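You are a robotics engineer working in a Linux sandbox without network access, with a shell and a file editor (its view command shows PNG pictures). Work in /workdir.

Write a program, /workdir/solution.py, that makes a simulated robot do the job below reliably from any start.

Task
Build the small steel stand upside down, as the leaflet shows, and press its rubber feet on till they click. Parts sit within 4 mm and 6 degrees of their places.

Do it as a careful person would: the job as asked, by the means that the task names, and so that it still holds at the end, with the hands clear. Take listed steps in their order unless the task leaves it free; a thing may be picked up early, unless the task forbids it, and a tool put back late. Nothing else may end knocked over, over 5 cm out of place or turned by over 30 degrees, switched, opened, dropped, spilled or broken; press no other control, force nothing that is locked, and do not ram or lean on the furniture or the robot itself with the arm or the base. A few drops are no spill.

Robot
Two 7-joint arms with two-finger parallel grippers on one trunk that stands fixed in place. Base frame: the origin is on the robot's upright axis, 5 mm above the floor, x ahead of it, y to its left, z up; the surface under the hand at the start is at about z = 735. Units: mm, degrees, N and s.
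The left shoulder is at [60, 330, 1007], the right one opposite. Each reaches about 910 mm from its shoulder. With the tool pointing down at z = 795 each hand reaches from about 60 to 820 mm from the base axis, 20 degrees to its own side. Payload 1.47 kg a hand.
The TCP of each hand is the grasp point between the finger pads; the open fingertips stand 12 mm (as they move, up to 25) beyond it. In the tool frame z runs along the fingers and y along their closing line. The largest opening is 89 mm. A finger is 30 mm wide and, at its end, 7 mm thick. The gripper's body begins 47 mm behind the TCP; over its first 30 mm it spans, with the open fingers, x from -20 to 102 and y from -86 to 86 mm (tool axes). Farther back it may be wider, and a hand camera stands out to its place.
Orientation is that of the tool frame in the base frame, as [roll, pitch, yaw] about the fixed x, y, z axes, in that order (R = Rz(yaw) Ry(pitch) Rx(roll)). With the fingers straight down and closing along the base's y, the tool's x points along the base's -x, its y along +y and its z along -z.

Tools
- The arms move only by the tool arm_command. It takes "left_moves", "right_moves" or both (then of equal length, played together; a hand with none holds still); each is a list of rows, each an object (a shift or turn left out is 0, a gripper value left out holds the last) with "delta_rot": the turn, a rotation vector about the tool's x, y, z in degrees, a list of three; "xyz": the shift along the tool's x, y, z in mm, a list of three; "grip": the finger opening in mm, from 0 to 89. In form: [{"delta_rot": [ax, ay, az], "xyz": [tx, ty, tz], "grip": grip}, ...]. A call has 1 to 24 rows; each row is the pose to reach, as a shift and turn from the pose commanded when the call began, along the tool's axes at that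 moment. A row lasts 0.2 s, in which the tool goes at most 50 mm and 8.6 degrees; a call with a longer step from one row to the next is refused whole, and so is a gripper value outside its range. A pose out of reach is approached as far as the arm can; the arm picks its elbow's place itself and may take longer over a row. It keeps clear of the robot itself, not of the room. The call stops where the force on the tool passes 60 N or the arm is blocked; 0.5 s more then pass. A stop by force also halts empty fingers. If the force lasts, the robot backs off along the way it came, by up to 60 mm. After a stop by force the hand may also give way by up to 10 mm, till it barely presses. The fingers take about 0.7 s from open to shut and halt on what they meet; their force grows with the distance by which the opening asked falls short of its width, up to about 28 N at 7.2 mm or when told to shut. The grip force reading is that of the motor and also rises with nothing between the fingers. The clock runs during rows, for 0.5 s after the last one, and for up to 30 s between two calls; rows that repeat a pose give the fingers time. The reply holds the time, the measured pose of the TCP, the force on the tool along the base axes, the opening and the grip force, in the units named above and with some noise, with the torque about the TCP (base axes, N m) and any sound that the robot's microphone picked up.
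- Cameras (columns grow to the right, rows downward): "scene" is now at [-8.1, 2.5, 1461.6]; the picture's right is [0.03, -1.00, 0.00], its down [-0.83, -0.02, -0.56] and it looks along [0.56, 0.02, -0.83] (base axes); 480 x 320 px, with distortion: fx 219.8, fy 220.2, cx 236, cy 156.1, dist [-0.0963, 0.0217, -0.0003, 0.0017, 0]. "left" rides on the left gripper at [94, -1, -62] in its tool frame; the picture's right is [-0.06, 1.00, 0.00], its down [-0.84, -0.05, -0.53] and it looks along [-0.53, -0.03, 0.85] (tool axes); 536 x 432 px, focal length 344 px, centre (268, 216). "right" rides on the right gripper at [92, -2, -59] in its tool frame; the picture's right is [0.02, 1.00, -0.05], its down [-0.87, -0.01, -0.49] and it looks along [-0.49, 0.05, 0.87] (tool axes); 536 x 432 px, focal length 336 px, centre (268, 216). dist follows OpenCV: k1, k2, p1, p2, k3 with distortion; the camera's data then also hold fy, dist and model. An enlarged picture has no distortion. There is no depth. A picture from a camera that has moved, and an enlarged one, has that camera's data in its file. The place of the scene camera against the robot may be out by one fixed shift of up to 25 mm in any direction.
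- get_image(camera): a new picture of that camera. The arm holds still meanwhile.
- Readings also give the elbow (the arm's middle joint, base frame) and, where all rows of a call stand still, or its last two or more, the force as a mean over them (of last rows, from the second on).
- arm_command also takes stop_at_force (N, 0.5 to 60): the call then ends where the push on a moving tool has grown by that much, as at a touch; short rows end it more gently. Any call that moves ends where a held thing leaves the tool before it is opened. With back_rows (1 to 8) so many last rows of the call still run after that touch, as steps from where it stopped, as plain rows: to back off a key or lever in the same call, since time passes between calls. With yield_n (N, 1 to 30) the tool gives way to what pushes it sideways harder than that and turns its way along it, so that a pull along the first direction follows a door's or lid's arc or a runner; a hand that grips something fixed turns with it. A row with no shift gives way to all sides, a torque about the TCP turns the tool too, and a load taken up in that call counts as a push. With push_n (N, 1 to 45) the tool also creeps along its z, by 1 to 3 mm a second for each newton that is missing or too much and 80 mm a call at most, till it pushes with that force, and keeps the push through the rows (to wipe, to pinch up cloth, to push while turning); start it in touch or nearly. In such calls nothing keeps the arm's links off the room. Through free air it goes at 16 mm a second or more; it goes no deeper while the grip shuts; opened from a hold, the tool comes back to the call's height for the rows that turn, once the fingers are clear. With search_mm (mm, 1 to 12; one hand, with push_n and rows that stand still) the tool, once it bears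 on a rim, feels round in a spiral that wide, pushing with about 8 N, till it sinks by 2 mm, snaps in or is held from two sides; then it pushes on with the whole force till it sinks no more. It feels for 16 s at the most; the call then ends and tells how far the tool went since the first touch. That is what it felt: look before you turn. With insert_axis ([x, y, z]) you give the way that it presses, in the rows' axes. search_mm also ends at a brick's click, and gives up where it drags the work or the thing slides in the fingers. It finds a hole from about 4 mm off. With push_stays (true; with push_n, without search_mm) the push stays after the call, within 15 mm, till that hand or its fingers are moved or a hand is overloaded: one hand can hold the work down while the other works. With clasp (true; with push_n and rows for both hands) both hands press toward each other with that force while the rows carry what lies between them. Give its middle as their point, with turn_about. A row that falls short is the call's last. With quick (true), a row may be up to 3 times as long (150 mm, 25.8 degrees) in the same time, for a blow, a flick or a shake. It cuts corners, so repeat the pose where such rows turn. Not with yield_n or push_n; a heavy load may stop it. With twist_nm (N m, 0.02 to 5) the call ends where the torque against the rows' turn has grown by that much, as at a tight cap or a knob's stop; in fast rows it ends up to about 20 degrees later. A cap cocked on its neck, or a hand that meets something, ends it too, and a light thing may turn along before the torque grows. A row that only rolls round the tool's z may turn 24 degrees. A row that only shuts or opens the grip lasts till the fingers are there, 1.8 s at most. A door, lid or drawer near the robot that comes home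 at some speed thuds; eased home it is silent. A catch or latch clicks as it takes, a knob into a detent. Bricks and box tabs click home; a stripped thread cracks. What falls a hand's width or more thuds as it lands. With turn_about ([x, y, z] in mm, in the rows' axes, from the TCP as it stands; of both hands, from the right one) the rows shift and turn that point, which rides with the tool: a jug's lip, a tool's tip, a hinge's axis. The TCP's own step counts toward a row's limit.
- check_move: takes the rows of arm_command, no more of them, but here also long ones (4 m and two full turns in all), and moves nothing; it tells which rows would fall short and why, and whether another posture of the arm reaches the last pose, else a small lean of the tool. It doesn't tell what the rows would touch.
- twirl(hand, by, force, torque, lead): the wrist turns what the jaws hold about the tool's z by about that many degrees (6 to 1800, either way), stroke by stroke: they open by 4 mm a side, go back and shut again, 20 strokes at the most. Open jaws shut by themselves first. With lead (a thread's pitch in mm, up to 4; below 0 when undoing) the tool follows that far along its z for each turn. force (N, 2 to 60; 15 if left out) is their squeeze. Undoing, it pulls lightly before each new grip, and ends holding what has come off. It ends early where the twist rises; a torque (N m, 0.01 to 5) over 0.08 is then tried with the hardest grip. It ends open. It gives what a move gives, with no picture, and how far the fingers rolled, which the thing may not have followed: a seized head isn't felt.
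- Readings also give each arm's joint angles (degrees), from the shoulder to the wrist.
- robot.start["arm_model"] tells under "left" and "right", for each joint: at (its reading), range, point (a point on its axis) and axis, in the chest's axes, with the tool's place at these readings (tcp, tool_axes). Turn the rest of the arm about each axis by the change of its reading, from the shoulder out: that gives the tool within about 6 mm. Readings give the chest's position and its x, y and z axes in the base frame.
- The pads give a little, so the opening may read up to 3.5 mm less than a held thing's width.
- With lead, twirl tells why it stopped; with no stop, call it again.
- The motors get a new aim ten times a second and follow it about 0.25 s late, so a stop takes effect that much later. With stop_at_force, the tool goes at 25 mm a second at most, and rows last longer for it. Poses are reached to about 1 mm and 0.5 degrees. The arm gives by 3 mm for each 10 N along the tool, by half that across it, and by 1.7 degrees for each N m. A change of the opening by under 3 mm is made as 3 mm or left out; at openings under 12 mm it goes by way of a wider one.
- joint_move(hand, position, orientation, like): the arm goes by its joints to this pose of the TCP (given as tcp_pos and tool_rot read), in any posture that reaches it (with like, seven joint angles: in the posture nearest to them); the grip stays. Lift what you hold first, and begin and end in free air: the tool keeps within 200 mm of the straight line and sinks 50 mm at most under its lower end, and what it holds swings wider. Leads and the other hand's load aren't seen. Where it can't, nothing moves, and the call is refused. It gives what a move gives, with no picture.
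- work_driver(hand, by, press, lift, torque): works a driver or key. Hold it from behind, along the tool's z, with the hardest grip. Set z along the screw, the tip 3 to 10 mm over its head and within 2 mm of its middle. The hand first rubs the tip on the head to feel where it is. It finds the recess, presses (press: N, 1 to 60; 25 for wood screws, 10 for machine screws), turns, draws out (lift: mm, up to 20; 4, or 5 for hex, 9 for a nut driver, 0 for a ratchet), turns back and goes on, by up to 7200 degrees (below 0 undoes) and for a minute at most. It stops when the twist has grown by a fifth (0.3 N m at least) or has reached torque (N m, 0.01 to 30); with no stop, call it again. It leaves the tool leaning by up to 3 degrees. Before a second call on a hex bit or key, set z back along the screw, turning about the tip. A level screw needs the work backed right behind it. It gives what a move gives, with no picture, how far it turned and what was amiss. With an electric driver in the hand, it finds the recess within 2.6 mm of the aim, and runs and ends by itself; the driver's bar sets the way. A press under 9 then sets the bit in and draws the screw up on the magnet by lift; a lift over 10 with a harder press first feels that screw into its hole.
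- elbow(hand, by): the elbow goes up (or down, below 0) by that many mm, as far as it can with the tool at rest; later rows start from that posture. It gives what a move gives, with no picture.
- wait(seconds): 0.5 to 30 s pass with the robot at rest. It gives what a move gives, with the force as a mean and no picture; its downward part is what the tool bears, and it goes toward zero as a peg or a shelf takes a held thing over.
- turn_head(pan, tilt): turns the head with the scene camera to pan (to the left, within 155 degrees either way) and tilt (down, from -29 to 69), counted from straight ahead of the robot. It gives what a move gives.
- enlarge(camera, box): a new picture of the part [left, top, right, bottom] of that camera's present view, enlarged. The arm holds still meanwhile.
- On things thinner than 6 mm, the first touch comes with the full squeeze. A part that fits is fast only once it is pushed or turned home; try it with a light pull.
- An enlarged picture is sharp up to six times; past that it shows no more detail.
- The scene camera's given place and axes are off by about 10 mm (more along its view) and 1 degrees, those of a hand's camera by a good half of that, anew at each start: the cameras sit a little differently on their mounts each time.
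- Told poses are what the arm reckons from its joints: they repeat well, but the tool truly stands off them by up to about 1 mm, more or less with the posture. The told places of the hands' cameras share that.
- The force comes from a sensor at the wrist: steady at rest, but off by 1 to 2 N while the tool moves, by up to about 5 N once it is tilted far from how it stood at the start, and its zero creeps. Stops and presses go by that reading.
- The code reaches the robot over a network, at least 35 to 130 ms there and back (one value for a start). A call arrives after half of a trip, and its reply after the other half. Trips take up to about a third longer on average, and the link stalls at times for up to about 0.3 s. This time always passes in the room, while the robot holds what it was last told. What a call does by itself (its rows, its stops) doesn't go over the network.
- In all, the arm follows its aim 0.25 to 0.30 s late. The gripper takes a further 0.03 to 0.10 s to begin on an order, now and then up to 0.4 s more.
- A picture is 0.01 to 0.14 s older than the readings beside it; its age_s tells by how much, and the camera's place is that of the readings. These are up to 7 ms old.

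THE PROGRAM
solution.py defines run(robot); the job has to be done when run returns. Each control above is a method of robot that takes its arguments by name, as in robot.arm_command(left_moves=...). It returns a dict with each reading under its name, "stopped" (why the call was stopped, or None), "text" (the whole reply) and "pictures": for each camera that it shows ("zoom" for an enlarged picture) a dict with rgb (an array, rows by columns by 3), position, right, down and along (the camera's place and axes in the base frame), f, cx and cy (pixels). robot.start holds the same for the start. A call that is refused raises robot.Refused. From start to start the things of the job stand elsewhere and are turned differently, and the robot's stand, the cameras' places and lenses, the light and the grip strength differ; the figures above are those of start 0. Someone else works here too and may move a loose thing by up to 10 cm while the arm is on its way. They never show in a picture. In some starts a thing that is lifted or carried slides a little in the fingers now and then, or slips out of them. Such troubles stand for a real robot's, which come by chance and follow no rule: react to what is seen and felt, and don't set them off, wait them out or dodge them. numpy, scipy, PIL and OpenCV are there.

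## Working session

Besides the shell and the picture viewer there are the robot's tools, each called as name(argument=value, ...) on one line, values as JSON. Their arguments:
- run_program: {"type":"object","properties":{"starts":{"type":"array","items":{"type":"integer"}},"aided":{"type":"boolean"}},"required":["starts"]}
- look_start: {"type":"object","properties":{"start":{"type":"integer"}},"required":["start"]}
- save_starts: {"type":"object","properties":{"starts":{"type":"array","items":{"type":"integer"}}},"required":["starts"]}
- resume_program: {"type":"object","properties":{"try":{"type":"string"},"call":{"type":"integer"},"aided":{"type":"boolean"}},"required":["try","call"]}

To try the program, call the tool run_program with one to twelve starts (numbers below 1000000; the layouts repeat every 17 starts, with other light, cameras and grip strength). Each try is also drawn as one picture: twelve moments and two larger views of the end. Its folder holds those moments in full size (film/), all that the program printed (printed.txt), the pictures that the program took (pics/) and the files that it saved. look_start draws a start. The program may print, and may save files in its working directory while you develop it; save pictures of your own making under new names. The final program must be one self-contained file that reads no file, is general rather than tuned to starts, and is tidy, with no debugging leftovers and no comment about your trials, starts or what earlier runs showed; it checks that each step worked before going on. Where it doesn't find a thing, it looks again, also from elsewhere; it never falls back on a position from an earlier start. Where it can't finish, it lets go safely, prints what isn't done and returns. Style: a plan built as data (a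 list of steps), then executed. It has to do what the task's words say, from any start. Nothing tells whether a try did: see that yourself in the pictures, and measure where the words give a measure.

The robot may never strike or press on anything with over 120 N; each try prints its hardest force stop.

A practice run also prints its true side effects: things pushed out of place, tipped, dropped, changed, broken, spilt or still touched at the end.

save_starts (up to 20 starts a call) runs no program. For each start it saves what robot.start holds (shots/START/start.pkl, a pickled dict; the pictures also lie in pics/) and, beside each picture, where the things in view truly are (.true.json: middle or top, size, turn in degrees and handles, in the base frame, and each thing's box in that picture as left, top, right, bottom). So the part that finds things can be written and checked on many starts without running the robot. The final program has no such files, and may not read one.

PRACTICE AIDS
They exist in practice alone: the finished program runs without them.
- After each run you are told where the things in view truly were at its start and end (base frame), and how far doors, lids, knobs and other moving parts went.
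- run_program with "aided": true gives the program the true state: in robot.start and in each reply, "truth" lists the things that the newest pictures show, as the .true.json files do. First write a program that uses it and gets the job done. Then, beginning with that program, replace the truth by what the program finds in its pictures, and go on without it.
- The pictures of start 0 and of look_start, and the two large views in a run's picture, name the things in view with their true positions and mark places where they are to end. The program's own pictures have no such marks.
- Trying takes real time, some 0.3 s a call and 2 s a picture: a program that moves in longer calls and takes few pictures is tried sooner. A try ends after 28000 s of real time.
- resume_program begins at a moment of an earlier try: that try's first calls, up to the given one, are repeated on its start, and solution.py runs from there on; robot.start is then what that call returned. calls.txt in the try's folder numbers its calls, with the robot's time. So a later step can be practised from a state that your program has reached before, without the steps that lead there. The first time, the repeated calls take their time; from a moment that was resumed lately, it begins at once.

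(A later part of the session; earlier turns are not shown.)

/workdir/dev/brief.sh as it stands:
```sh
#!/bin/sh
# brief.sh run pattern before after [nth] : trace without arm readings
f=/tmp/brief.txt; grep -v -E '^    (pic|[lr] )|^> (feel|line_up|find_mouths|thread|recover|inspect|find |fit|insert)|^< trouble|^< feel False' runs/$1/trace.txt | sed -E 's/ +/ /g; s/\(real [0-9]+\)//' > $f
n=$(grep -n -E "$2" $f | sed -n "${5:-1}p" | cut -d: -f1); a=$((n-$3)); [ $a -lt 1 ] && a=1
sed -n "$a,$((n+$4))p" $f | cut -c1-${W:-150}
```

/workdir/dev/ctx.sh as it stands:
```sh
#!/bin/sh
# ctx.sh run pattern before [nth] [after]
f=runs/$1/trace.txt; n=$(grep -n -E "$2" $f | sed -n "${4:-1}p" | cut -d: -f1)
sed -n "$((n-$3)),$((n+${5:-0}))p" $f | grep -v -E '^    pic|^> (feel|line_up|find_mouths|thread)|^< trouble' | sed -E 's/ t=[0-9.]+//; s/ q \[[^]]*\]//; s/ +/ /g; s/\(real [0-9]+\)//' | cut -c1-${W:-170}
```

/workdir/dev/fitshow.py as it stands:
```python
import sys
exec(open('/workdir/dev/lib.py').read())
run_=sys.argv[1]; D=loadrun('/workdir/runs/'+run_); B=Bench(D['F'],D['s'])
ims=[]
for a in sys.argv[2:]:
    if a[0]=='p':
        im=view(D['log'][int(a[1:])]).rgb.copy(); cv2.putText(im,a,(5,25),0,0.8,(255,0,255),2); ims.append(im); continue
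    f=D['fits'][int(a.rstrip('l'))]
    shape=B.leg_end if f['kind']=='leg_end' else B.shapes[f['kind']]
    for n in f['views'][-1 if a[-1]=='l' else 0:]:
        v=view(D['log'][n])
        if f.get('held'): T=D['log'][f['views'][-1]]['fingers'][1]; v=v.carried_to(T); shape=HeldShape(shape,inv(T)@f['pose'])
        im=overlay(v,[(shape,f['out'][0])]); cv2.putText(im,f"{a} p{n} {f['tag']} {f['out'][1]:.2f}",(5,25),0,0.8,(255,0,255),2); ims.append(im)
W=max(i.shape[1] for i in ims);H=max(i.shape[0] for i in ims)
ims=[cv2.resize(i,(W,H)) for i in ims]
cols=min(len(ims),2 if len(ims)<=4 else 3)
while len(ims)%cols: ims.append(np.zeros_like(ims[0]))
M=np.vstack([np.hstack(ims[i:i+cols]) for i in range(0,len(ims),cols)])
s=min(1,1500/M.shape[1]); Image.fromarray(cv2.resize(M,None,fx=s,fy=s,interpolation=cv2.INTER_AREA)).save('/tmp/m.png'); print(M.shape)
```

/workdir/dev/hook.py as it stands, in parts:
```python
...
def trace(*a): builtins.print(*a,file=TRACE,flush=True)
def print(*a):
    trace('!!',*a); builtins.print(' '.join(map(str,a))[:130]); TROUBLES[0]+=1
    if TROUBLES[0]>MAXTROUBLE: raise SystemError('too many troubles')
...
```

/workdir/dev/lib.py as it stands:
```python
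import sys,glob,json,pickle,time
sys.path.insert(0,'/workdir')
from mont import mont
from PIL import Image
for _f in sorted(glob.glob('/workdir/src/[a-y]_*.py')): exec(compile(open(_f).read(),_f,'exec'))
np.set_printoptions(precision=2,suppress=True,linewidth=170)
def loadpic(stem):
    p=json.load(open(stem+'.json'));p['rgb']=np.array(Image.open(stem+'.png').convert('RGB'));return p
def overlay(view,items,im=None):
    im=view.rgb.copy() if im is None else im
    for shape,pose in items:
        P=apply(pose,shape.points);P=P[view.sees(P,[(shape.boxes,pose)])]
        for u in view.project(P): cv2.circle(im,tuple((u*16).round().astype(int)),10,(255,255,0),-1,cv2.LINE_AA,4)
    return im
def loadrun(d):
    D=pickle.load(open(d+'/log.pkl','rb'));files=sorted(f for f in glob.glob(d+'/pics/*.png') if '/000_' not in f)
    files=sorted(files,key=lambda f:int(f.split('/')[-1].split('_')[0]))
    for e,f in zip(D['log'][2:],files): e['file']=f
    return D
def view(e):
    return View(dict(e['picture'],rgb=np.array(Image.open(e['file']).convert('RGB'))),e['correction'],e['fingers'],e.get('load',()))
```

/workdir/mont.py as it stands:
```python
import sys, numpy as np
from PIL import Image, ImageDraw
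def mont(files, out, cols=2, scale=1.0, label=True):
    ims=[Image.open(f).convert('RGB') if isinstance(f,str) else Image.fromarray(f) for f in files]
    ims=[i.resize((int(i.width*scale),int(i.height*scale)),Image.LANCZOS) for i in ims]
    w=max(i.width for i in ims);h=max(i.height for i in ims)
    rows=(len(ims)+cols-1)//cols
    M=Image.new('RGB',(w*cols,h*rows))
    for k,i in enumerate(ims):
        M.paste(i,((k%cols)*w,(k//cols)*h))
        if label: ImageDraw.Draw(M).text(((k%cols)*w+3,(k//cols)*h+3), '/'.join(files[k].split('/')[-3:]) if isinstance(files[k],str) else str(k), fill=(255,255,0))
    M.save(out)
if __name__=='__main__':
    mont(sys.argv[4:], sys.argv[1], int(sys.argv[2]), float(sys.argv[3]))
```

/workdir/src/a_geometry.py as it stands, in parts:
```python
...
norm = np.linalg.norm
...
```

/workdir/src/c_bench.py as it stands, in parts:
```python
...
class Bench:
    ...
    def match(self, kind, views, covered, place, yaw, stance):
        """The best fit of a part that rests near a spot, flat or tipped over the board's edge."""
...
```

```bash
cd /workdir && W=170 dev/brief.sh 023_start64 "did not come up" 0 75 1
```

```text
!! fit foot 4: the foot did not come up freely
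> forget foot [420.39 357.5 780.72] 
< find foot False [436. 394. 739.]t1
 FIT 147 inspect foot sup 0.56 d [-0.57 0.15 1.48] [-0.63 1.53 -0.98] pics [228, 229, 230]
 FIT 148 inspect foot sup 0.52 d [ 0.11 -0.02 -0.27] [ 0.69 -0.46 -0.07] pics [228, 229, 230]
< inspect [435.34 393.93 740.2 ] [435.3 393.9 750. ] z[-0. 0. -1.] yaw -13.3
> pick foot cost 3.1 left w27 lean -135 [ 9. 0. -12.] open 47/41 
 FIT 149 pick foot sup 0.46 d [0.43 0.51 0.08] [-0. 0. 0.02] pics [231]
> set_down [437.1 292. 761.3] z[-0.02 -0.97 -0.26] yaw 89.0 
 FIT 150 set_down foot sup 0.82 d [ 9.86 -0.28 -11.01] [ 0.11 2.93 -0.14] pics [232, 233]
 FIT 151 set_down foot sup 0.64 d [-0.48 2.2 0.72] [-0. 0.01 0.01] pics [232, 233]
< feel True [-0.43 1.47 7.06] [-0.07 0. 0.39]
> forget foot [436.59 283.98 760.85] 
< find foot False [437. 274. 755.]t91
!! fit foot 4: a part was not where it had been
 FIT 153 inspect foot sup 0.69 d [-0.61 -0.32 0.31] [ 0.07 0.26 -0.27] pics [239, 240, 241]
< inspect [436.18 273.58 755.56] [436.3 283.4 755.6] z[-0.01 -1. -0. ] yaw 113.9
> pick foot cost 1.4 left w27 lean 60 [-20. 0. 29.] open 47/41 
 FIT 154 pick foot sup 0.81 d [0.45 1.09 0.07] [-0. 0. 0.16] pics [244]
 FIT 155 find_mouths leg_end sup 0.91 d [0.49 0.26 0.2 ] [-0.22 -0.27 -0.01] pics [242, 243]
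< find_mouths [ 1.01 -1.23 14.43]
 FIT 156 insert foot sup 0.88 d [-4.61 0.13 3.66] [-0.09 7.84 0.09] pics [245, 246]
 FIT 157 insert foot sup 0.71 d [ 0.17 0.04 -0.34] [-0. 0. 0.] pics [245, 246]
 FIT 158 find_mouths leg_end sup 0.92 d [0.14 0.01 0. ] [-0.02 -0.03 -0.01] pics [242, 243, 245, 246]
< find_mouths [ 1.01 -1.37 14.44]
< line_up [[-0.34, -0.25, 0.11]]
 FIT 159 thread foot sup 0.89 d [ 0.18 0.33 -0.3 ] [0.14 0.49 0.04] pics [247]
 FIT 160 thread foot sup 0.89 d [ 0.36 0.27 -0.33] [-0.01 -0. 0. ] pics [247]
< thread foot True
< feel True [ 0.51 -0.56 11.95] [-0.33 -0.08 -0.24]
 FIT 161 find_mouths leg_end sup 0.92 d [-0.15 0.14 -0.01] [0.03 0.02 0.11] pics [248, 249]
< find_mouths [ 1.16 -1.22 14.42]
 FIT 162 insert foot sup 0.89 d [ 1.1 -0.04 -0.43] [-0.03 -2.82 0.04] pics [250, 251]
 FIT 163 insert foot sup 0.88 d [-0.09 -0.04 0.03] [-0. 0. 0.] pics [250, 251]
 FIT 164 find_mouths leg_end sup 0.92 d [-0. 0. -0.] [0. 0. 0.] pics [248, 249, 250, 251]
< find_mouths [ 1.16 -1.22 14.42]
< line_up [[0.02, -0.2, 0.06]]
 FIT 165 thread foot sup 0.89 d [-1.05 -0.15 0.41] [ 0.02 2.74 -0.01] pics [252]
 FIT 166 thread foot sup 0.87 d [-0.06 -0.14 0.17] [-0. 0. 0.01] pics [252]
< thread foot True
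< feel True [ 0.37 -0.39 11.72] [-0.24 -0.02 -0.03]
 FIT 167 find_mouths leg_end sup 0.91 d [-0.08 -0.08 0.09] [ 0.04 -0.02 0.12] pics [253, 254]
< find_mouths [ 1.09 -1.14 14.51]
 FIT 168 insert foot sup 0.88 d [-0.26 0.12 -0.21] [-0.07 0.94 -0.1 ] pics [255, 256]
 FIT 169 insert foot sup 0.85 d [ 0.04 0.1 -0.22] [-0. -0. 0.01] pics [255, 256]
 FIT 170 find_mouths leg_end sup 0.91 d [-0. -0. 0.01] [ 0. -0. 0.] pics [253, 254, 255, 256]
< find_mouths [ 1.08 -1.14 14.52]
< line_up [[-0.16, 0.48, 1.21]]
 FIT 171 thread foot sup 0.90 d [ 1.32 -0.45 -0.35] [ 0.02 -3.17 -0.02] pics [257]
 FIT 172 thread foot sup 0.85 d [ 0.09 -0.42 0.06] [-0.01 -0. 0. ] pics [257]
< thread foot True
< feel True [ 0.63 -1.03 8.81] [-0.34 -0.08 0.01]
 FIT 173 find_mouths leg_end sup 0.91 d [-0.17 0.03 0.05] [-0.04 -0.08 -0.07] pics [258, 259]
< find_mouths [ 1.12 -0.97 14.56]
 FIT 174 insert foot sup 0.86 d [-0.2 0.51 -0.14] [ 0.07 0.55 -0.1 ] pics [260, 261]
 FIT 175 insert foot sup 0.86 d [-0.02 0.47 -0.17] [ 0. -0. -0.] pics [260, 261]
 FIT 176 find_mouths leg_end sup 0.91 d [-0. -0. 0.01] [-0. -0.01 -0. ] pics [258, 259, 260, 261]
< find_mouths [ 1.12 -0.96 14.57]
< line_up [[0.09, -0.15, -0.33]]
 FIT 177 thread foot sup 0.89 d [ 1.07 -0.2 -0.22] [ 0.05 -3.21 -0.04] pics [262]
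 FIT 178 thread foot sup 0.83 d [-0.2 -0.2 0.23] [-0.01 0. 0. ] pics [262]
< thread foot True
< feel True [ 0.87 -0.52 12.1 ] [-0.24 -0.14 -0.14]
 FIT 179 find_mouths leg_end sup 0.91 d [ 0.15 0.19 -0.19] [-0.05 0.09 0.04] pics [263, 264]
< find_mouths [ 1.31 -1.12 14.37]
 FIT 180 insert foot sup 0.86 d [ 0.19 0.23 -0.22] [-0.01 0.32 -0.09] pics [265, 266]
 FIT 181 insert foot sup 0.88 d [ 0.27 0.23 -0.21] [ 0.01 -0.01 0.01] pics [265, 266]
 FIT 182 find_mouths leg_end sup 0.91 d [ 0.01 0. -0.02] [-0.01 0.01 -0. ] pics [263, 264, 265, 266]
< find_mouths [ 1.31 -1.12 14.35]
< line_up [[-0.44, 0.28, 0.33]]
 FIT 183 thread foot sup 0.88 d [ 0.96 0.06 -0.21] [ 0.02 -2.85 -0.03] pics [267]
 FIT 184 thread foot sup 0.84 d [-0.19 0.07 0.25] [-0.01 0. 0. ] pics [267]
< thread foot True
< feel True [ 0.3 -1.12 11.24] [-0.23 -0.34 0.15]
 FIT 185 find_mouths leg_end sup 0.93 d [-0.2 0.19 0.23] [ 0.07 -0.02 0.07] pics [268, 269]
< find_mouths [ 1.51 -0.92 14.58]
```

```bash
cd /workdir && W=200 dev/ctx.sh 023_start64 "FIT 158 " 3 1 22; W=170 dev/brief.sh 023_start64 "FIT 185 " 0 60 1 | grep -v find_mouths; python3 dev/fitshow.py 023_start64 156 159 165 171
```

```text
 FIT 156 insert foot sup 0.88 d [-4.61 0.13 3.66] [-0.09 7.84 0.09] pics [245, 246]
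 FIT 157 insert foot sup 0.71 d [ 0.17 0.04 -0.34] [-0. 0. 0.] pics [245, 246]
 FIT 158 find_mouths leg_end sup 0.92 d [0.14 0.01 0. ] [-0.02 -0.03 -0.01] pics [242, 243, 245, 246]
< find_mouths [ 1.01 -1.37 14.44]
 l #942 [553.7 47.7 952.1] tilt [-52.4 0.8] yaw -90.7 d456 ey277 F [-0.7 -0.7 -1.7] o 27.6 
 l #943 [554.2 48.6 957.8] tilt [-52. 0.6] yaw -90.7 d457 ey279 F [-0.8 -1. -1.4] o 27.6 
 l #944 [554. 48. 951.7] tilt [-52.4 0.9] yaw -90.7 d457 ey277 F [-0.7 -0.6 -1.5] o 27.6 
< line_up [[-0.34, -0.25, 0.11]]
 l #945 [554.5 48. 943.9] tilt [-52.1 0.7] yaw -90.8 d455 ey275 F [-0.5 -0.6 0.6] o 27.6 
< feel False [ 0.28 -0.1 0.73] [ 0.06 -0.02 -0.01]
 FIT 159 thread foot sup 0.89 d [ 0.18 0.33 -0.3 ] [0.14 0.49 0.04] pics [247]
 FIT 160 thread foot sup 0.89 d [ 0.36 0.27 -0.33] [-0.01 -0. 0. ] pics [247]
< thread foot True
 l #947 [555. 47.6 943.7] tilt [-52.7 0.8] yaw -91.0 d456 ey275 F [-1.9 -0.2 8.3] o 27.6 
< feel False [ 0.51 -0.46 5.45] [-0.54 -0.13 -0.16]
 l #948 [555. 47.5 943.7] tilt [-52.5 0.9] yaw -91.1 d456 ey275 F [-0.8 -0.5 0.3] o 27.6 ['stopped in row 4 (left hand): the force on the tool changed by as much as was asked; the c']
< feel True [ 0.51 -0.56 11.95] [-0.33 -0.08 -0.24]
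 l #949 [554.9 47.9 961.2] tilt [-51.9 1. ] yaw -91.0 d460 ey280 F [-0.8 -0.6 -1.6] o 27.6 
 FIT 186 insert foot sup 0.91 d [ 1.7 -0.23 -0.52] [ 0.11 -3.35 -0.1 ] pics [270, 271]
 FIT 187 insert foot sup 0.87 d [ 0.28 -0.28 -0.01] [0.01 0. 0.01] pics [270, 271]
< line_up [[0.16, -0.25, -0.13]]
 FIT 189 thread foot sup 0.90 d [ 0.93 0.08 -0.64] [ 0.04 -2.33 -0.05] pics [272]
 FIT 190 thread foot sup 0.82 d [-0. 0.06 -0.33] [-0. -0. 0.] pics [272]
< thread foot True
< feel True [ 1.34 -0.67 12.37] [-0.22 -0.04 -0.42]
 FIT 192 insert foot sup 0.88 d [-0.21 -0.05 0.13] [-0.02 0.42 -0.18] pics [275, 276]
 FIT 193 insert foot sup 0.89 d [-0.04 -0.06 0.08] [ 0.01 -0. 0. ] pics [275, 276]
< line_up [[0.05, -0.44, 0.34]]
 FIT 195 thread foot sup 0.86 d [-0.15 0.19 0.14] [ 0.11 0.67 -0.07] pics [277]
 FIT 196 thread foot sup 0.85 d [0.07 0.16 0.1 ] [ 0.01 -0.01 0.01] pics [277]
< thread foot True
< feel True [-0.17 -0.32 0.78] [-0.31 0.24 -0.1 ]
 FIT 197 insert foot sup 0.83 d [ 2.33 -2.21 3.23] [7.16 0.48 0.65] pics [278]
 FIT 198 insert foot sup 0.81 d [ 0. 0.23 -0.18] [ 0.42 -1.28 0.15] pics [278, 279]
 FIT 199 insert foot sup 0.82 d [-0.13 0.16 0.13] [-0.14 1.04 -0.11] pics [278, 279, 280, 281]
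!! fit foot 4: the foot does not sit in its seat
 FIT 200 inspect foot sup 0.75 d [-0.23 0.35 0.14] [ 0.01 -0.06 0.03] pics [283, 284, 285]
< inspect [554.76 28.56 910.73] [554.7 29.8 901. ] z[ 0. -0.13 0.99] yaw -90.3
> pick foot cost 0.0 left w27 lean 0 [ 0. 0. 28.] open 47/41 
 FIT 201 pick foot sup 0.76 d [-0.6 0.22 -0.01] [-0.01 0. -0.23] pics [288]
!! fit foot 4: the end of a leg is not to be seen
> set_down [554.5 140.4 743. ] z[0. 0. 1.] yaw -91.0 
 FIT 203 set_down foot sup 0.82 d [-0.03 0.14 0.16] [-0. -0.15 0.18] pics [289, 290]
 FIT 204 set_down foot sup 0.82 d [0.04 0.14 0.08] [-0.01 0. 0.01] pics [289, 290]
< feel True [ 0.07 -0.77 3.46] [0.09 0.1 0.11]
 FIT 205 inspect foot sup 0.82 d [ 0.49 -0.18 -0.18] [ 1.13 -0.39 0.26] pics [292, 293, 294]
< inspect [555.02 139.52 751.08] [555. 139.5 741.3] z[-0. -0. 1.] yaw -0.6
> pick foot cost 0.2 left w27 lean -15 [ 3. 0. 32.] open 47/41 
 FIT 206 pick foot sup 0.81 d [-0.66 0.19 0.16] [-0.01 -0. 0.13] pics [297]
 FIT 208 insert foot sup 0.69 d [ 0.81 0.02 -0.55] [ 0.41 0.1 -0.63] pics [298, 299]
 FIT 209 insert foot sup 0.68 d [ 0.83 0.09 -0.54] [-0. 0. 0.] pics [298, 299]
< line_up [[0.02, -0.35, -0.38]]
 FIT 211 thread foot sup 0.81 d [-0.24 0.1 -0.07] [ 0.23 0.07 -0.3 ] pics [300]
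 FIT 212 thread foot sup 0.82 d [-0.16 -0.01 -0.13] [ 0. 0. -0.] pics [300]
< thread foot True
 FIT 213 insert foot sup 0.73 d [ 1.62 -0.4 0.7 ] [-0.37 0. 1.27] pics [301]
< insert foot 0 off [ 1.62 -0.4 0.7 ] tilt 0.4
> press 0 
< feel True [ 1.1 0.2 11.15] [ 0.4 -0.11 -0.1 ]
> press 1 
< feel True [ 0.82 0.01 10.83] [-0.1 -0.17 0.1 ]
> press 2 
< feel True [ 0.15 0.61 10.76] [-0.1 0.1 0.2]
> press 3 
< feel True [ 1.2 0.16 10.38] [ 0.26 0.15 -0.1 ]
!! The stand is built and its feet are pressed on.
(864, 1608, 3)
```

View /tmp/m.png

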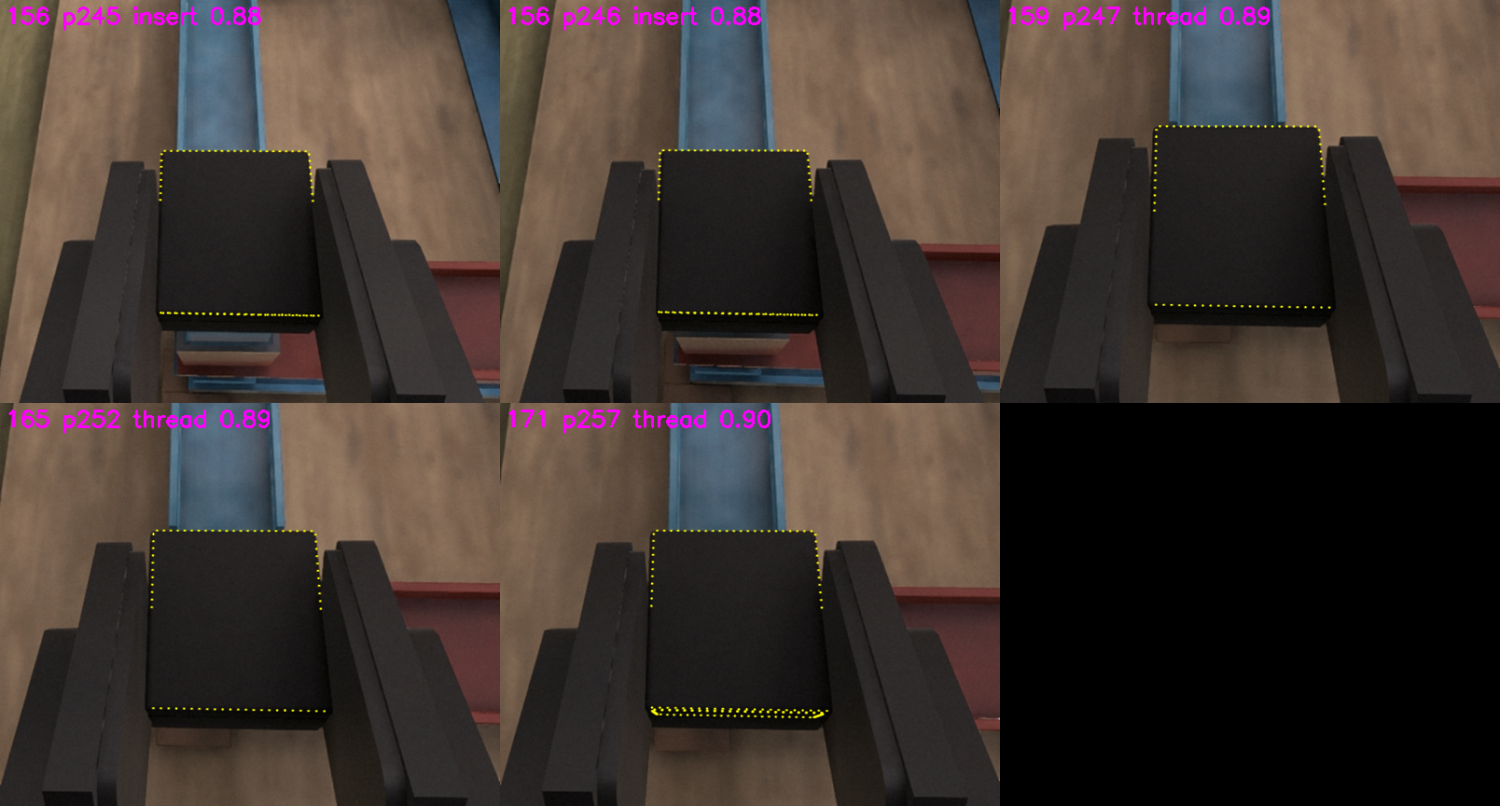

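```bash
cd /workdir && cat src/b_view.py | sed -n 1,230p; cat dev/lib.py dev/fitshow.py
```

```text
# ---------------------------------------------------------------------------- pictures

def camera_pose(picture):
    pose = shift(*picture["position"])
    axes = np.array([picture["right"], picture["down"], picture["along"]]).T
    pose[:3, :3] = Rotation.from_matrix(axes).as_matrix()
    return pose


def sample(image, pixels):
    pixels = pixels.astype(np.float32)
    return cv2.remap(image, pixels[..., 0], pixels[..., 1], cv2.INTER_LINEAR,
                     borderMode=cv2.BORDER_REPLICATE)


class View:
    """One picture from a hand camera, with the camera's pose, and the fingers and their load as they were."""

    DIRECTIONS = 8

    def __init__(self, picture, correction, fingers=None, load=()):
        self.rgb = np.asarray(picture["rgb"])
        self.size = np.array(self.rgb.shape[1::-1])
        self.focal = picture["f"]
        self.centre = np.array([picture["cx"], picture["cy"]]) - 0.5
        self.told = camera_pose(picture)
        self.pose = self.told @ correction
        self.fingers, self.load = fingers, load
        self.tone = cv2.GaussianBlur(16 * np.sqrt(self.rgb.astype(np.float32) + 4), (0, 0), 0.8)
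        self.ridge_maps = {}

    def carried_to(self, tool):
        """The same picture of what the hand holds, as if taken with the hand at another pose."""
        view = copy.copy(self)
        view.pose, view.fingers, view.load = tool @ inv(self.fingers[1]) @ self.pose, (self.fingers[0], tool), ()
        return view

    def project(self, points, pose=None):
        local = apply(inv(self.pose if pose is None else pose), points)
        return self.focal * local[..., :2] / np.maximum(local[..., 2:], 1) + self.centre

    def covers(self, pixels, border=3):
        return ((pixels > border) & (pixels < self.size - 1 - border)).all(-1)

    def pixel_size(self, point):
        return max(apply(inv(self.pose), point)[2], 30) / self.focal

    def on_plane(self, pixels, z):
        """Where the rays through these pixels meet the level z."""
        flat = (np.asarray(pixels) - self.centre) / self.focal
        rays = flat @ self.pose[:3, :2].T + self.pose[:3, 2]
        return self.pose[:3, 3] + rays * (z - self.pose[2, 3]) / np.minimum(rays[..., 2:], -0.05)

    def silhouette(self, bodies, grow=0):
        mask = np.zeros(self.rgb.shape[:2], np.uint8)
        for boxes, pose in bodies:
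            for pixels in self.project(apply(pose, corners(boxes))):
                outline = cv2.convexHull(np.clip(pixels, -2e4, 2e4).round().astype(np.int32))
                cv2.fillConvexPoly(mask, outline, 1)
        return cv2.dilate(mask, np.ones((2 * grow + 1,) * 2, np.uint8)) > 0

    def sees(self, points, bodies):
        """Which points are in the picture and hidden neither by the bodies nor by the hand."""
        seen = self.covers(self.project(points))
        for boxes, pose in [*bodies, self.fingers, *self.load]:
            local = inv(pose)
            seen[seen] = ~screened(boxes, apply(local, points[seen]), apply(local, self.pose[:3, 3]))
        return seen

    def colours(self):
        """For each of the kit's colours, how much each pixel looks like it (0 to 1)."""
        red, green, blue = np.log(self.tone).transpose(2, 0, 1)
        bluish, reddish = (blue - red - 0.07) / 0.06, (red - green - np.median(red - green) - 0.1) / 0.08
        dark = (np.percentile(self.tone.max(-1), 60) * 0.8 - self.tone.max(-1)) / 25
        return {name: np.clip(likeness, 0, 1).astype(np.float32) for name, likeness in (
            ("blue", bluish), ("red", reddish), ("black", np.minimum(dark, 1 - reddish)),
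            ("grey", np.minimum(1 - reddish, 2.5 - bluish)))}

    def rectangles(self, size, covered):
        """How much each pixel seems to lie within a rectangle of edges of that size, in pixels."""
        reach = int(max(size))
        around = np.mgrid[-reach:reach + 1, -reach:reach + 1].T
        ridges = self.ridges(2) * ~covered

        def sides(k, length, apart):
            along, across = abs(around @ turn(z=180 * k / self.DIRECTIONS)[:2, :2]).transpose(2, 0, 1)
            lines = (along < 0.4 * length) & (abs(across - apart / 2) < 1.5)
            return cv2.filter2D(ridges[k], cv2.CV_32F, lines / lines.sum() / 170)

        best = np.max([np.minimum(sides(k, *size), sides(k - self.DIRECTIONS // 2, *size[::-1]))
                       for k in range(self.DIRECTIONS)], 0)
        return cv2.dilate(best, (norm(around, axis=-1) < 0.2 * sum(size)).astype(np.uint8))

    def ridges(self, width):
        """For each direction: how clear an edge runs that way within width pixels (0 to 1)."""
        if width not in self.ridge_maps:
            dx, dy = (cv2.Sobel(self.tone, cv2.CV_32F, *order, scale=1 / 8) for order in ((1, 0), (0, 1)))
            doubled = ((dy - 1j * dx) ** 2).sum(-1)
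            clear = np.clip((np.sqrt(abs(doubled)) - 2.5) / 6, 0, 1)
            disc = cv2.getStructuringElement(cv2.MORPH_ELLIPSE, (2 * width - 1,) * 2)
            layers = []
            for k in range(self.DIRECTIONS):
                match = np.clip(3 * np.cos(np.angle(doubled) - 2 * np.pi * k / self.DIRECTIONS) - 1.6, 0, 1)
                layers.append(cv2.GaussianBlur(cv2.dilate(clear * match, disc), (0, 0), 0.5 * width))
            self.ridge_maps[width] = (255 * np.array(layers)).astype(np.uint8)
        return self.ridge_maps[width]

    def edges_near(self, points, ways, reach):
        """Looks across model edges, up to reach mm, for the edges in the picture.

        Gives the pixels found, the normals that were followed, and where there was an edge.
        """
        pixels = self.project(points)
        along = unit(self.project(points + 0.1 * ways) - pixels)
        normals = along[:, ::-1] * (1, -1)
        reach = max(1.5, reach / self.pixel_size(points.mean(0)))
        steps = np.arange(-int(reach) - 2, int(reach) + 3)
        line = pixels[:, None] + steps[:, None] * normals[:, None]
        strips = [sample(self.tone, line + aside * along[:, None]) for aside in (-2, 0, 2)]
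        profile = sum(strips) / 3
        slope = norm(profile[:, 2:] - profile[:, :-2], axis=-1) / 2
        askew = norm(strips[2] - strips[0], axis=-1)[:, 2:-2] / 4
        before, here, after, steps = slope[:, :-2], slope[:, 1:-1], slope[:, 2:], steps[2:-2]
        peak = (here >= before) & (here > after) & (here > 3.0) & (here > 2 * askew)
        merit = peak * np.minimum(here, 15) * np.exp(-1.5 * (steps / reach) ** 2)
        best = np.arange(len(points)), merit.argmax(1)
        bend = np.minimum(before[best] - 2 * here[best] + after[best], -1e-6)
        offset = steps[best[1]] + 0.5 * (before[best] - after[best]) / bend
        return pixels + offset[:, None] * normals, normals, peak[best]


def fit_edges(shape, views, model, leeway, reaches, bodies=()):
    """Finds the numbers for which a shape's edges lie on those in the views.

    model(numbers) gives the shape's pose and the cameras' poses; leeway is how far each number
    is expected to be from 0. Gives the numbers and how well the views support them (0 to 1).
    """
    leeway, views = np.asarray(leeway, float), [copy.copy(view) for view in views]
    free = np.eye(len(leeway))
    x = np.zeros(len(leeway))
    for stage, reach in enumerate(reaches):
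        pose, cameras = model(x * leeway)
        points, ways = apply(pose, shape.points), shape.ways @ pose[:3, :3].T
        for view, camera in zip(views, cameras):
            view.pose = camera
        if stage % 3 == 0:
            shown = [np.flatnonzero(view.sees(points, [(shape.boxes, pose), *bodies])
                                    & (abs((unit(points - view.pose[:3, 3]) * ways).sum(1)) < 0.94))
                     for view in views]
        matches = []
        for k, (view, seen) in enumerate(zip(views, shown)):
            if len(seen):
                pixels, normals, found = view.edges_near(points[seen], ways[seen], reach)
                slack = max(0.4, 0.25 * reach / view.pixel_size(points[seen].mean(0)))
                matches.append((k, seen[found], pixels[found], normals[found] / slack))
        if sum(len(match[1]) for match in matches) < 12:
            return x * leeway, 0.0

        def misfit(x):
            pose, cameras = model(x * leeway)
            points = apply(pose, shape.points)
            return np.concatenate([((views[k].project(points[own], cameras[k]) - pixels) * normals).sum(1)
                                   for k, own, pixels, normals in matches])

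        errors = misfit(x)
        slopes = np.array([(misfit(x + 1e-4 * step) - errors) / 1e-4 for step in free])
        for _ in range(5):
            weighted = slopes / (1 + errors ** 2) / 4
            step = -np.linalg.solve(weighted @ slopes.T + free, weighted @ errors + x)
            x, errors = x + step, errors + step @ slopes
    hits = np.concatenate([match[1] for match in matches])[abs(errors) < 3]
    return x * leeway, shape.support(shape.ways[hits].sum(0), shape.ways[np.concatenate(shown)].sum(0))


def narrowing(reach):
    return [r for r in (10, 7, 5, 3.5, 2.5, 1.8, 1.2, 0.8, 0.5, 0.3) if r <= reach]


def refine(shape, pose, views, leeway, reach, bodies=(), axes=None):
    """The pose near the given one that fits the views best, and its support.

    leeway: three shifts and three turns in the given axes, else in the base's, at the shape's middle.
    Each camera is allowed to be a little off its told place.
    """
    axes = shift(*apply(pose, shape.middle)) if axes is None else axes
    within = inv(axes) @ pose

    def model(x):
        return axes @ nudge(x[:6]) @ within, [shift(*off) @ view.pose for off, view in zip(x[6:].reshape(-1, 3), views)]

    doubt = [0.1 + norm(view.pose[:3, 3] - axes[:3, 3]) / 600 for view in views]
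    x, support = fit_edges(shape, views, model, [*leeway, *np.repeat(doubt, 3)], narrowing(reach), bodies)
    return model(x)[0], support


def best_fit(shape, pose, views, leeway, reach, bodies=(), axes=None, thrift=0.008):
    """Like refine, but also from poses round the given one, in case that one leads to the wrong edges.

    thrift is the support that a fit has to gain for each of the first few mm that it moves the shape.
    """
    axes = shift(*apply(pose, shape.middle)) if axes is None else axes
    scatter = np.random.default_rng(0).normal(size=(20, 6)) * leeway
    steps = [np.zeros(6)] + [s * step for step in np.diag(leeway) if step.max() >= 1 for s in SIGNS]

    def merit(fit):
        return fit[1] - thrift * min(norm(apply(fit[0] - pose, shape.points), axis=1).mean(), 4)

    best = refine(shape, pose, views, leeway, 1.8, bodies, axes)
    for from_best, offsets, reach in (False, steps, reach), (False, 0.5 * scatter, 1.8), (True, 0.3 * scatter[:10], 1.2):
        for offset in offsets:
            if best[1] < 0.88:
                start = axes @ nudge(offset) @ inv(axes) @ (best[0] if from_best else pose)
                best = max(best, refine(shape, start, views, leeway, reach, bodies, axes), key=merit)
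    return best


def evidence(shape, pose, views, bodies):
    """Edge points that the views bear out, less half of those that they should show and don't."""
    total = 0.0
    for view in views:
        fitted = refine(shape, pose, [view], [0.5] * 6, 1.8, bodies)[0]
        points, ways = apply(fitted, shape.points), shape.ways @ fitted[:3, :3].T
        seen = view.sees(points, [(shape.boxes, fitted), *bodies])
        if seen.any():
            total += 1.5 * view.edges_near(points[seen], ways[seen], 0.6)[2].sum() - 0.5 * seen.sum()
    return total

import sys,glob,json,pickle,time
sys.path.insert(0,'/workdir')
from mont import mont
from PIL import Image
for _f in sorted(glob.glob('/workdir/src/[a-y]_*.py')): exec(compile(open(_f).read(),_f,'exec'))
np.set_printoptions(precision=2,suppress=True,linewidth=170)
def loadpic(stem):
    p=json.load(open(stem+'.json'));p['rgb']=np.array(Image.open(stem+'.png').convert('RGB'));return p
def overlay(view,items,im=None):
    im=view.rgb.copy() if im is None else im
    for shape,pose in items:
        P=apply(pose,shape.points);P=P[view.sees(P,[(shape.boxes,pose)])]
        for u in view.project(P): cv2.circle(im,tuple((u*16).round().astype(int)),10,(255,255,0),-1,cv2.LINE_AA,4)
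    return im
def loadrun(d):
    D=pickle.load(open(d+'/log.pkl','rb'));files=sorted(f for f in glob.glob(d+'/pics/*.png') if '/000_' not in f)
    files=sorted(files,key=lambda f:int(f.split('/')[-1].split('_')[0]))
    for e,f in zip(D['log'][2:],files): e['file']=f
    return D
def view(e):
    return View(dict(e['picture'],rgb=np.array(Image.open(e['file']).convert('RGB'))),e['correction'],e['fingers'],e.get('load',()))
import sys
exec(open('/workdir/dev/lib.py').read())
run_=sys.argv[1]; D=loadrun('/workdir/runs/'+run_); B=Bench(D['F'],D['s'])
ims=[]
for a in sys.argv[2:]:
    if a[0]=='p':
        im=view(D['log'][int(a[1:])]).rgb.copy(); cv2.putText(im,a,(5,25),0,0.8,(255,0,255),2); ims.append(im); continue
    f=D['fits'][int(a.rstrip('l'))]
    shape=B.leg_end if f['kind']=='leg_end' else B.shapes[f['kind']]
    for n in f['views'][-1 if a[-1]=='l' else 0:]:
        v=view(D['log'][n])
        if f.get('held'): T=D['log'][f['views'][-1]]['fingers'][1]; v=v.carried_to(T); shape=HeldShape(shape,inv(T)@f['pose'])
        im=overlay(v,[(shape,f['out'][0])]); cv2.putText(im,f"{a} p{n} {f['tag']} {f['out'][1]:.2f}",(5,25),0,0.8,(255,0,255),2); ims.append(im)
W=max(i.shape[1] for i in ims);H=max(i.shape[0] for i in ims)
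ims=[cv2.resize(i,(W,H)) for i in ims]
cols=min(len(ims),2 if len(ims)<=4 else 3)
while len(ims)%cols: ims.append(np.zeros_like(ims[0]))
M=np.vstack([np.hstack(ims[i:i+cols]) for i in range(0,len(ims),cols)])
s=min(1,1500/M.shape[1]); Image.fromarray(cv2.resize(M,None,fx=s,fy=s,interpolation=cv2.INTER_AREA)).save('/tmp/m.png'); print(M.shape)
```

```bash
cd /workdir && cat > /tmp/q.py <<'E'
import re,glob
for f in sorted(glob.glob('runs/01[5-9]*/trace.txt')+glob.glob('runs/02*/trace.txt')):
    L=[l for l in open(f) if re.search(r'FIT \d+ (insert|thread|set_down) (foot|sleeve)',l)]
    P=[re.search(r'FIT (\d+) (\w+) (\w+) sup ([\d.]+) d (\[.*?\]) (\[.*?\]) pics (.*)',l).groups() for l in L]
    for a,b in zip(P,P[1:]):
        if a[6]==b[6] and float(a[3])-float(b[3])>0.1: print(f[5:16],a[0],a[1],a[2],a[3],b[3],re.sub(' +',' ',a[4]+a[5]+b[4]))
E
python3 /tmp/q.py
```

```text
017_start17 99 thread sleeve 0.89 0.78 [ 0.48 0.31 -0.26][-0.04 0.66 0.02][-0. 0.4 -0.18]
017_start2/ 124 insert foot 0.88 0.77 [ 1.25 -0.21 -0.38][-0.08 0.76 0.11][ 0. -0.1 0.17]
017_start2/ 127 thread foot 0.89 0.77 [ 1.35 0.44 -0.71][-0.17 0.9 0.12][-0. 0.39 -0.09]
017_start2/ 154 insert foot 0.72 0.61 [0.67 0.11 0.57][ 0.14 -2.16 0.01][ 0. -0.33 1.27]
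018_start41 95 insert sleeve 0.85 0.69 [2.32 0.12 1.3 ][-0.08 -2.67 -0.48][1.25 0.08 2.05]
018_start42 141 thread foot 0.93 0.81 [ 1.93 0.08 -0.85][-0.1 -2.59 0.13][ 1.12 0.12 -0.54]
018_start42 143 set_down foot 0.93 0.73 [-0.18 0.04 -0.52][ 0. -2.28 0.07][-0.22 0.08 -0.6 ]
019_start43 97 thread sleeve 0.89 0.75 [ 0.45 0.28 -0.32][-0.32 -0.77 0.19][-0.01 0.35 0.27]
019_start45 98 insert sleeve 0.77 0.66 [-0.46 0.81 -1.02][-0.15 0.7 0.09][ 0.18 0.88 -0.71]
019_start45 110 insert sleeve 0.91 0.80 [ 0.08 1.05 -0.82][-0.15 -1.34 0.22][-0.47 1.13 -0.11]
019_start45 146 insert foot 0.83 0.63 [-4.19 0.26 6.92][-0.52 11.76 0.21][-0.58 -0.12 -0.25]
019_start58 142 set_down foot 0.66 0.55 [ 5.39 1.06 -3.78][ 0.08 -5.56 0.02][-0.47 1.97 0.23]
019_start58 147 insert foot 0.89 0.74 [ 1.22 -1.14 -2.47][ 0.09 3.85 -0.06][-1.76 0.09 1.86]
023_start57 119 insert sleeve 0.87 0.73 [ 0.54 -0.1 -0.17][ 0.54 -0.92 -0.21][ 0.39 -0.25 0.18]
023_start62 123 insert foot 0.82 0.69 [ 0.21 -0.76 -0.72][-0.47 -0.98 0.52][ 0.48 -0.61 -0.92]
023_start62 126 thread foot 0.88 0.75 [-0.41 0.64 0.13][-0.34 -0.96 0.53][-0.37 0.77 0.24]
023_start64 84 thread sleeve 0.82 0.71 [-0.42 0.34 0.16][ 0.14 0.19 -0.23][-0.33 0.26 0.09]
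023_start64 150 set_down foot 0.82 0.64 [ 9.86 -0.28 -11.01][ 0.11 2.93 -0.14][-0.48 2.2 0.72]
023_start64 156 insert foot 0.88 0.71 [-4.61 0.13 3.66][-0.09 7.84 0.09][ 0.17 0.04 -0.34]
```

```bash
cd /workdir && W=170 dev/ctx.sh 023_start60 '^!! fit long' 16 1 12;echo; W=170 dev/ctx.sh 023_start60 '^!! fit short' 14 1 8
```

```text
 l #353 [658.9 36.8 998.9] tilt [-9.3 -6.1] yaw -68.5 d594 ey230 F [ 0.5 0. -2.4] o 30.0 
 l #354 [ 676.9 -20.8 1002.7] tilt [-13.4 -4.4] yaw -94.1 d632 ey215 F [ 0.4 -0.3 -2.4] o 30.0 
 FIT 53 find_mouths leg_end sup 0.88 d [0.23 0.13 0.61] [ 0.09 0.15 -0.03] pics [95, 96, 97, 98]
 FIT 54 find_mouths leg_end sup 0.87 d [-0.38 -0.59 0.1 ] [ 0.19 0.1 -0.01] pics [95, 96, 97, 98]
< find_mouths [ 0.2 -0.29 58.75] [-0.31 -0.11 58.27]
 l #355 [677.4 -23.3 991.5] tilt [-9.8 -1.4] yaw -93.9 d649 ey203 F [ 0.6 -0.2 -2.5] o 30.0 
 l #356 [677.7 -23. 991.8] tilt [-9.8 -1.5] yaw -93.9 d649 ey203 F [ 0.5 -0.3 -2.4] o 30.0 
 l #357 [677.7 -23.1 991.8] tilt [-9.8 -1.5] yaw -93.9 d649 ey203 F [ 0.5 -0.1 -2.4] o 30.0 
 l #359 [676.9 -22.4 984.1] tilt [-8.9 -1.1] yaw -93.6 d649 ey201 F [ 0.5 -0.2 -2.4] o 30.0 
 l #360 [676. -22.2 983.2] tilt [-8.8 -0.9] yaw -93.5 d649 ey201 F [ 0.7 -0.1 -2.3] o 30.0 
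 l #361 [675.4 -21.7 980.1] tilt [-8.6 -0.7] yaw -93.5 d648 ey201 F [ 0.5 -0.1 -2.4] o 30.0 
 l #362 [675.5 -21.7 980.4] tilt [-8.6 -0.7] yaw -93.5 d649 ey201 F [ 0.4 -0.2 -2.4] o 30.0 
!! fit long rail 2: the left arm fell short of its aim
> recover 
 l #363 [675.5 -21.7 980.4] tilt [-8.6 -0.7] yaw -93.5 d649 ey201 F [ 0.4 -0.1 -2.5] o 30.0 
 l #364 [674.2 -21. 984.6] tilt [-8.6 -0.7] yaw -93.5 d649 ey202 F [ 0. -0.3 -2.5] o 30.0 
< feel False [ -1.3 0.7 -15.34] [-0. -0. 0.]
> set_down [654.8 177.8 759.5] z[0. 0. 1.] yaw -3.6 
 l #365 [671.7 -20. 999.9] tilt [-12. -5.8] yaw -93.9 d624 ey216 F [ 0.3 -0.3 -2.5] o 30.0 
 l #366 [ 642. 136. 1019.9] tilt [-2.9 -8.8] yaw -22.7 d556 ey259 F [ 0.3 0.1 -2.6] o 30.0 
 l #367 [ 633.3 179.4 1007.6] tilt [ -0.5 -10. ] yaw -4.0 d529 ey271 F [ 0.3 0.1 -2.4] o 30.0 
 l #369 [634.1 179.2 828.4] tilt [ -0.6 -10.3] yaw -3.5 d478 ey245 F [ 0.2 0. -2.1] o 30.0 

 FIT 67 find_mouths leg_end sup 0.79 d [-0.46 0.63 0.1 ] [-0.08 -0.2 0.56] pics [120, 121, 122, 123]
 FIT 68 find_mouths leg_end sup 0.94 d [-0.57 -0.62 0.22] [0.09 0.03 0.09] pics [120, 121, 122, 123]
< find_mouths [-0.7 0.49 55.91] [-0.59 0.93 55.8 ]
 r #463 [617.6 63.9 988.4] tilt [1.2 1. ] yaw -3.7 d649 ey-171 F [ 0.2 -0.2 -1.5] o 30.0 
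 r #464 [616.1 63. 986.8] tilt [1. 1.3] yaw -3.7 d648 ey-170 F [ 1.4 0.5 -2.2] o 30.0 
 r #465 [615.7 63.4 985.9] tilt [0.8 1.5] yaw -3.7 d649 ey-170 F [ 0.2 -0.6 -1.2] o 30.0 
 r #467 [615.9 62.4 981. ] tilt [0.8 2. ] yaw -3.7 d648 ey-170 F [-0.1 -0.5 -1.3] o 30.0 
 r #468 [615.7 62.7 974. ] tilt [0.6 2.5] yaw -3.7 d649 ey-171 F [ 0.2 -0.6 -1.2] o 30.0 
 r #469 [615.2 63.5 971.6] tilt [0.4 2.6] yaw -3.7 d649 ey-171 F [ 0.1 -0.7 -1.6] o 30.0 
 r #470 [615.2 63.5 972. ] tilt [0.5 2.6] yaw -3.7 d649 ey-171 F [ 0.2 -0.7 -1.5] o 30.0 
!! fit short rail 1: the right arm fell short of its aim
> recover 
 r #471 [615.2 63.5 971.9] tilt [0.5 2.6] yaw -3.7 d649 ey-171 F [ 0.2 -0.8 -1.5] o 30.0 
 r #472 [614.8 62.4 975.5] tilt [0.5 2.5] yaw -3.7 d649 ey-171 F [ 0.2 -0.5 -1.5] o 30.0 
< feel False [ -0.4 -1.1 -22.65] [-0.01 -0.1 0. ]
> set_down [ 587.3 -258.8 759.5] z[0. 0. 1.] yaw -3.6 
 r #473 [612.6 60.9 999.6] tilt [ 4. -2.6] yaw -3.6 d627 ey-199 F [ 0.3 -0.8 -1.3] o 30.0 
 r #474 [ 597.5 -259.5 994.6] tilt [-0.2 0.4] yaw -3.5 d524 ey-309 F [ 0.4 -0.6 -1.4] o 30.0 
```

```bash
cd /workdir && cat > /tmp/q.py <<'E'
import re,glob,numpy as np
n=0
for f in sorted(glob.glob('runs/0[12]*/trace.txt')):
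    pick=None;picks=0;out=[]
    for l in open(f):
        m=re.match(r'> pick (.*?) cost',l)
        if m: pick=m.group(1);t0=None;picks+=1;prev=None;path=0;ph='pick'
        m=re.match(r'> (insert|thread|set_down|line_up|find_mouths)',l)
        if m: ph=m.group(1)
        m=re.match(r'    [lr] #\d+ t=([\d.]+) \[(.*?)\].* o ([\d.-]+)(.*)',l)
        if m and pick:
            t=float(m.group(1));p=np.array(m.group(2).split(),float);o=float(m.group(3))
            if t0 is None:
                if prev is not None and prev[2]-o>5 and np.linalg.norm(p-prev[1])<5 and p[2]<950: t0=t;p0=p
            else:
                path+=np.linalg.norm(p-prev[1])
                if 'left the tool' in l or o<1: out.append(f"{pick} {ph} dt {t-t0:.1f} path {path:.0f} dz {p[2]-p0[2]:.0f} dxy {np.linalg.norm((p-p0)[:2]):.0f}");pick=None
                elif o-prev[2]>5: pick=None
            prev=(t,p,o)
    if picks>3: print(f[5:16],picks,out)
E
python3 /tmp/q.py
```

```text
012_start17 6 ['long rail pick dt 2.7 path 35 dz 35 dxy 0']
013_start17 13 []
014_start17 20 []
014_start2/ 10 []
017_start17 18 ['long rail pick dt 1.8 path 30 dz 30 dxy 1', 'short rail insert dt 4.0 path 195 dz 195 dxy 1', 'foot insert dt 8.1 path 414 dz 211 dxy 204']
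017_start2/ 18 ['foot insert dt 7.2 path 459 dz 212 dxy 247']
018_start35 17 []
018_start37 17 []
018_start41 16 ['long rail pick dt 1.4 path 19 dz 19 dxy 0', 'sleeve insert dt 3.7 path 158 dz 158 dxy 1']
018_start42 19 ['leg insert dt 5.5 path 334 dz 208 dxy 126', 'foot set_down dt 26.6 path 800 dz 159 dxy 216']
019_start40 11 []
019_start43 21 ['short rail pick dt 2.1 path 34 dz 34 dxy 1', 'foot insert dt 7.9 path 421 dz 208 dxy 211']
019_start45 22 ['foot insert dt 6.9 path 330 dz 213 dxy 116']
019_start46 17 []
019_start58 19 []
019_start59 16 []
023_start57 20 []
023_start60 19 []
023_start62 16 []
023_start64 22 ['foot pick dt 2.5 path 35 dz 35 dxy 1']
```

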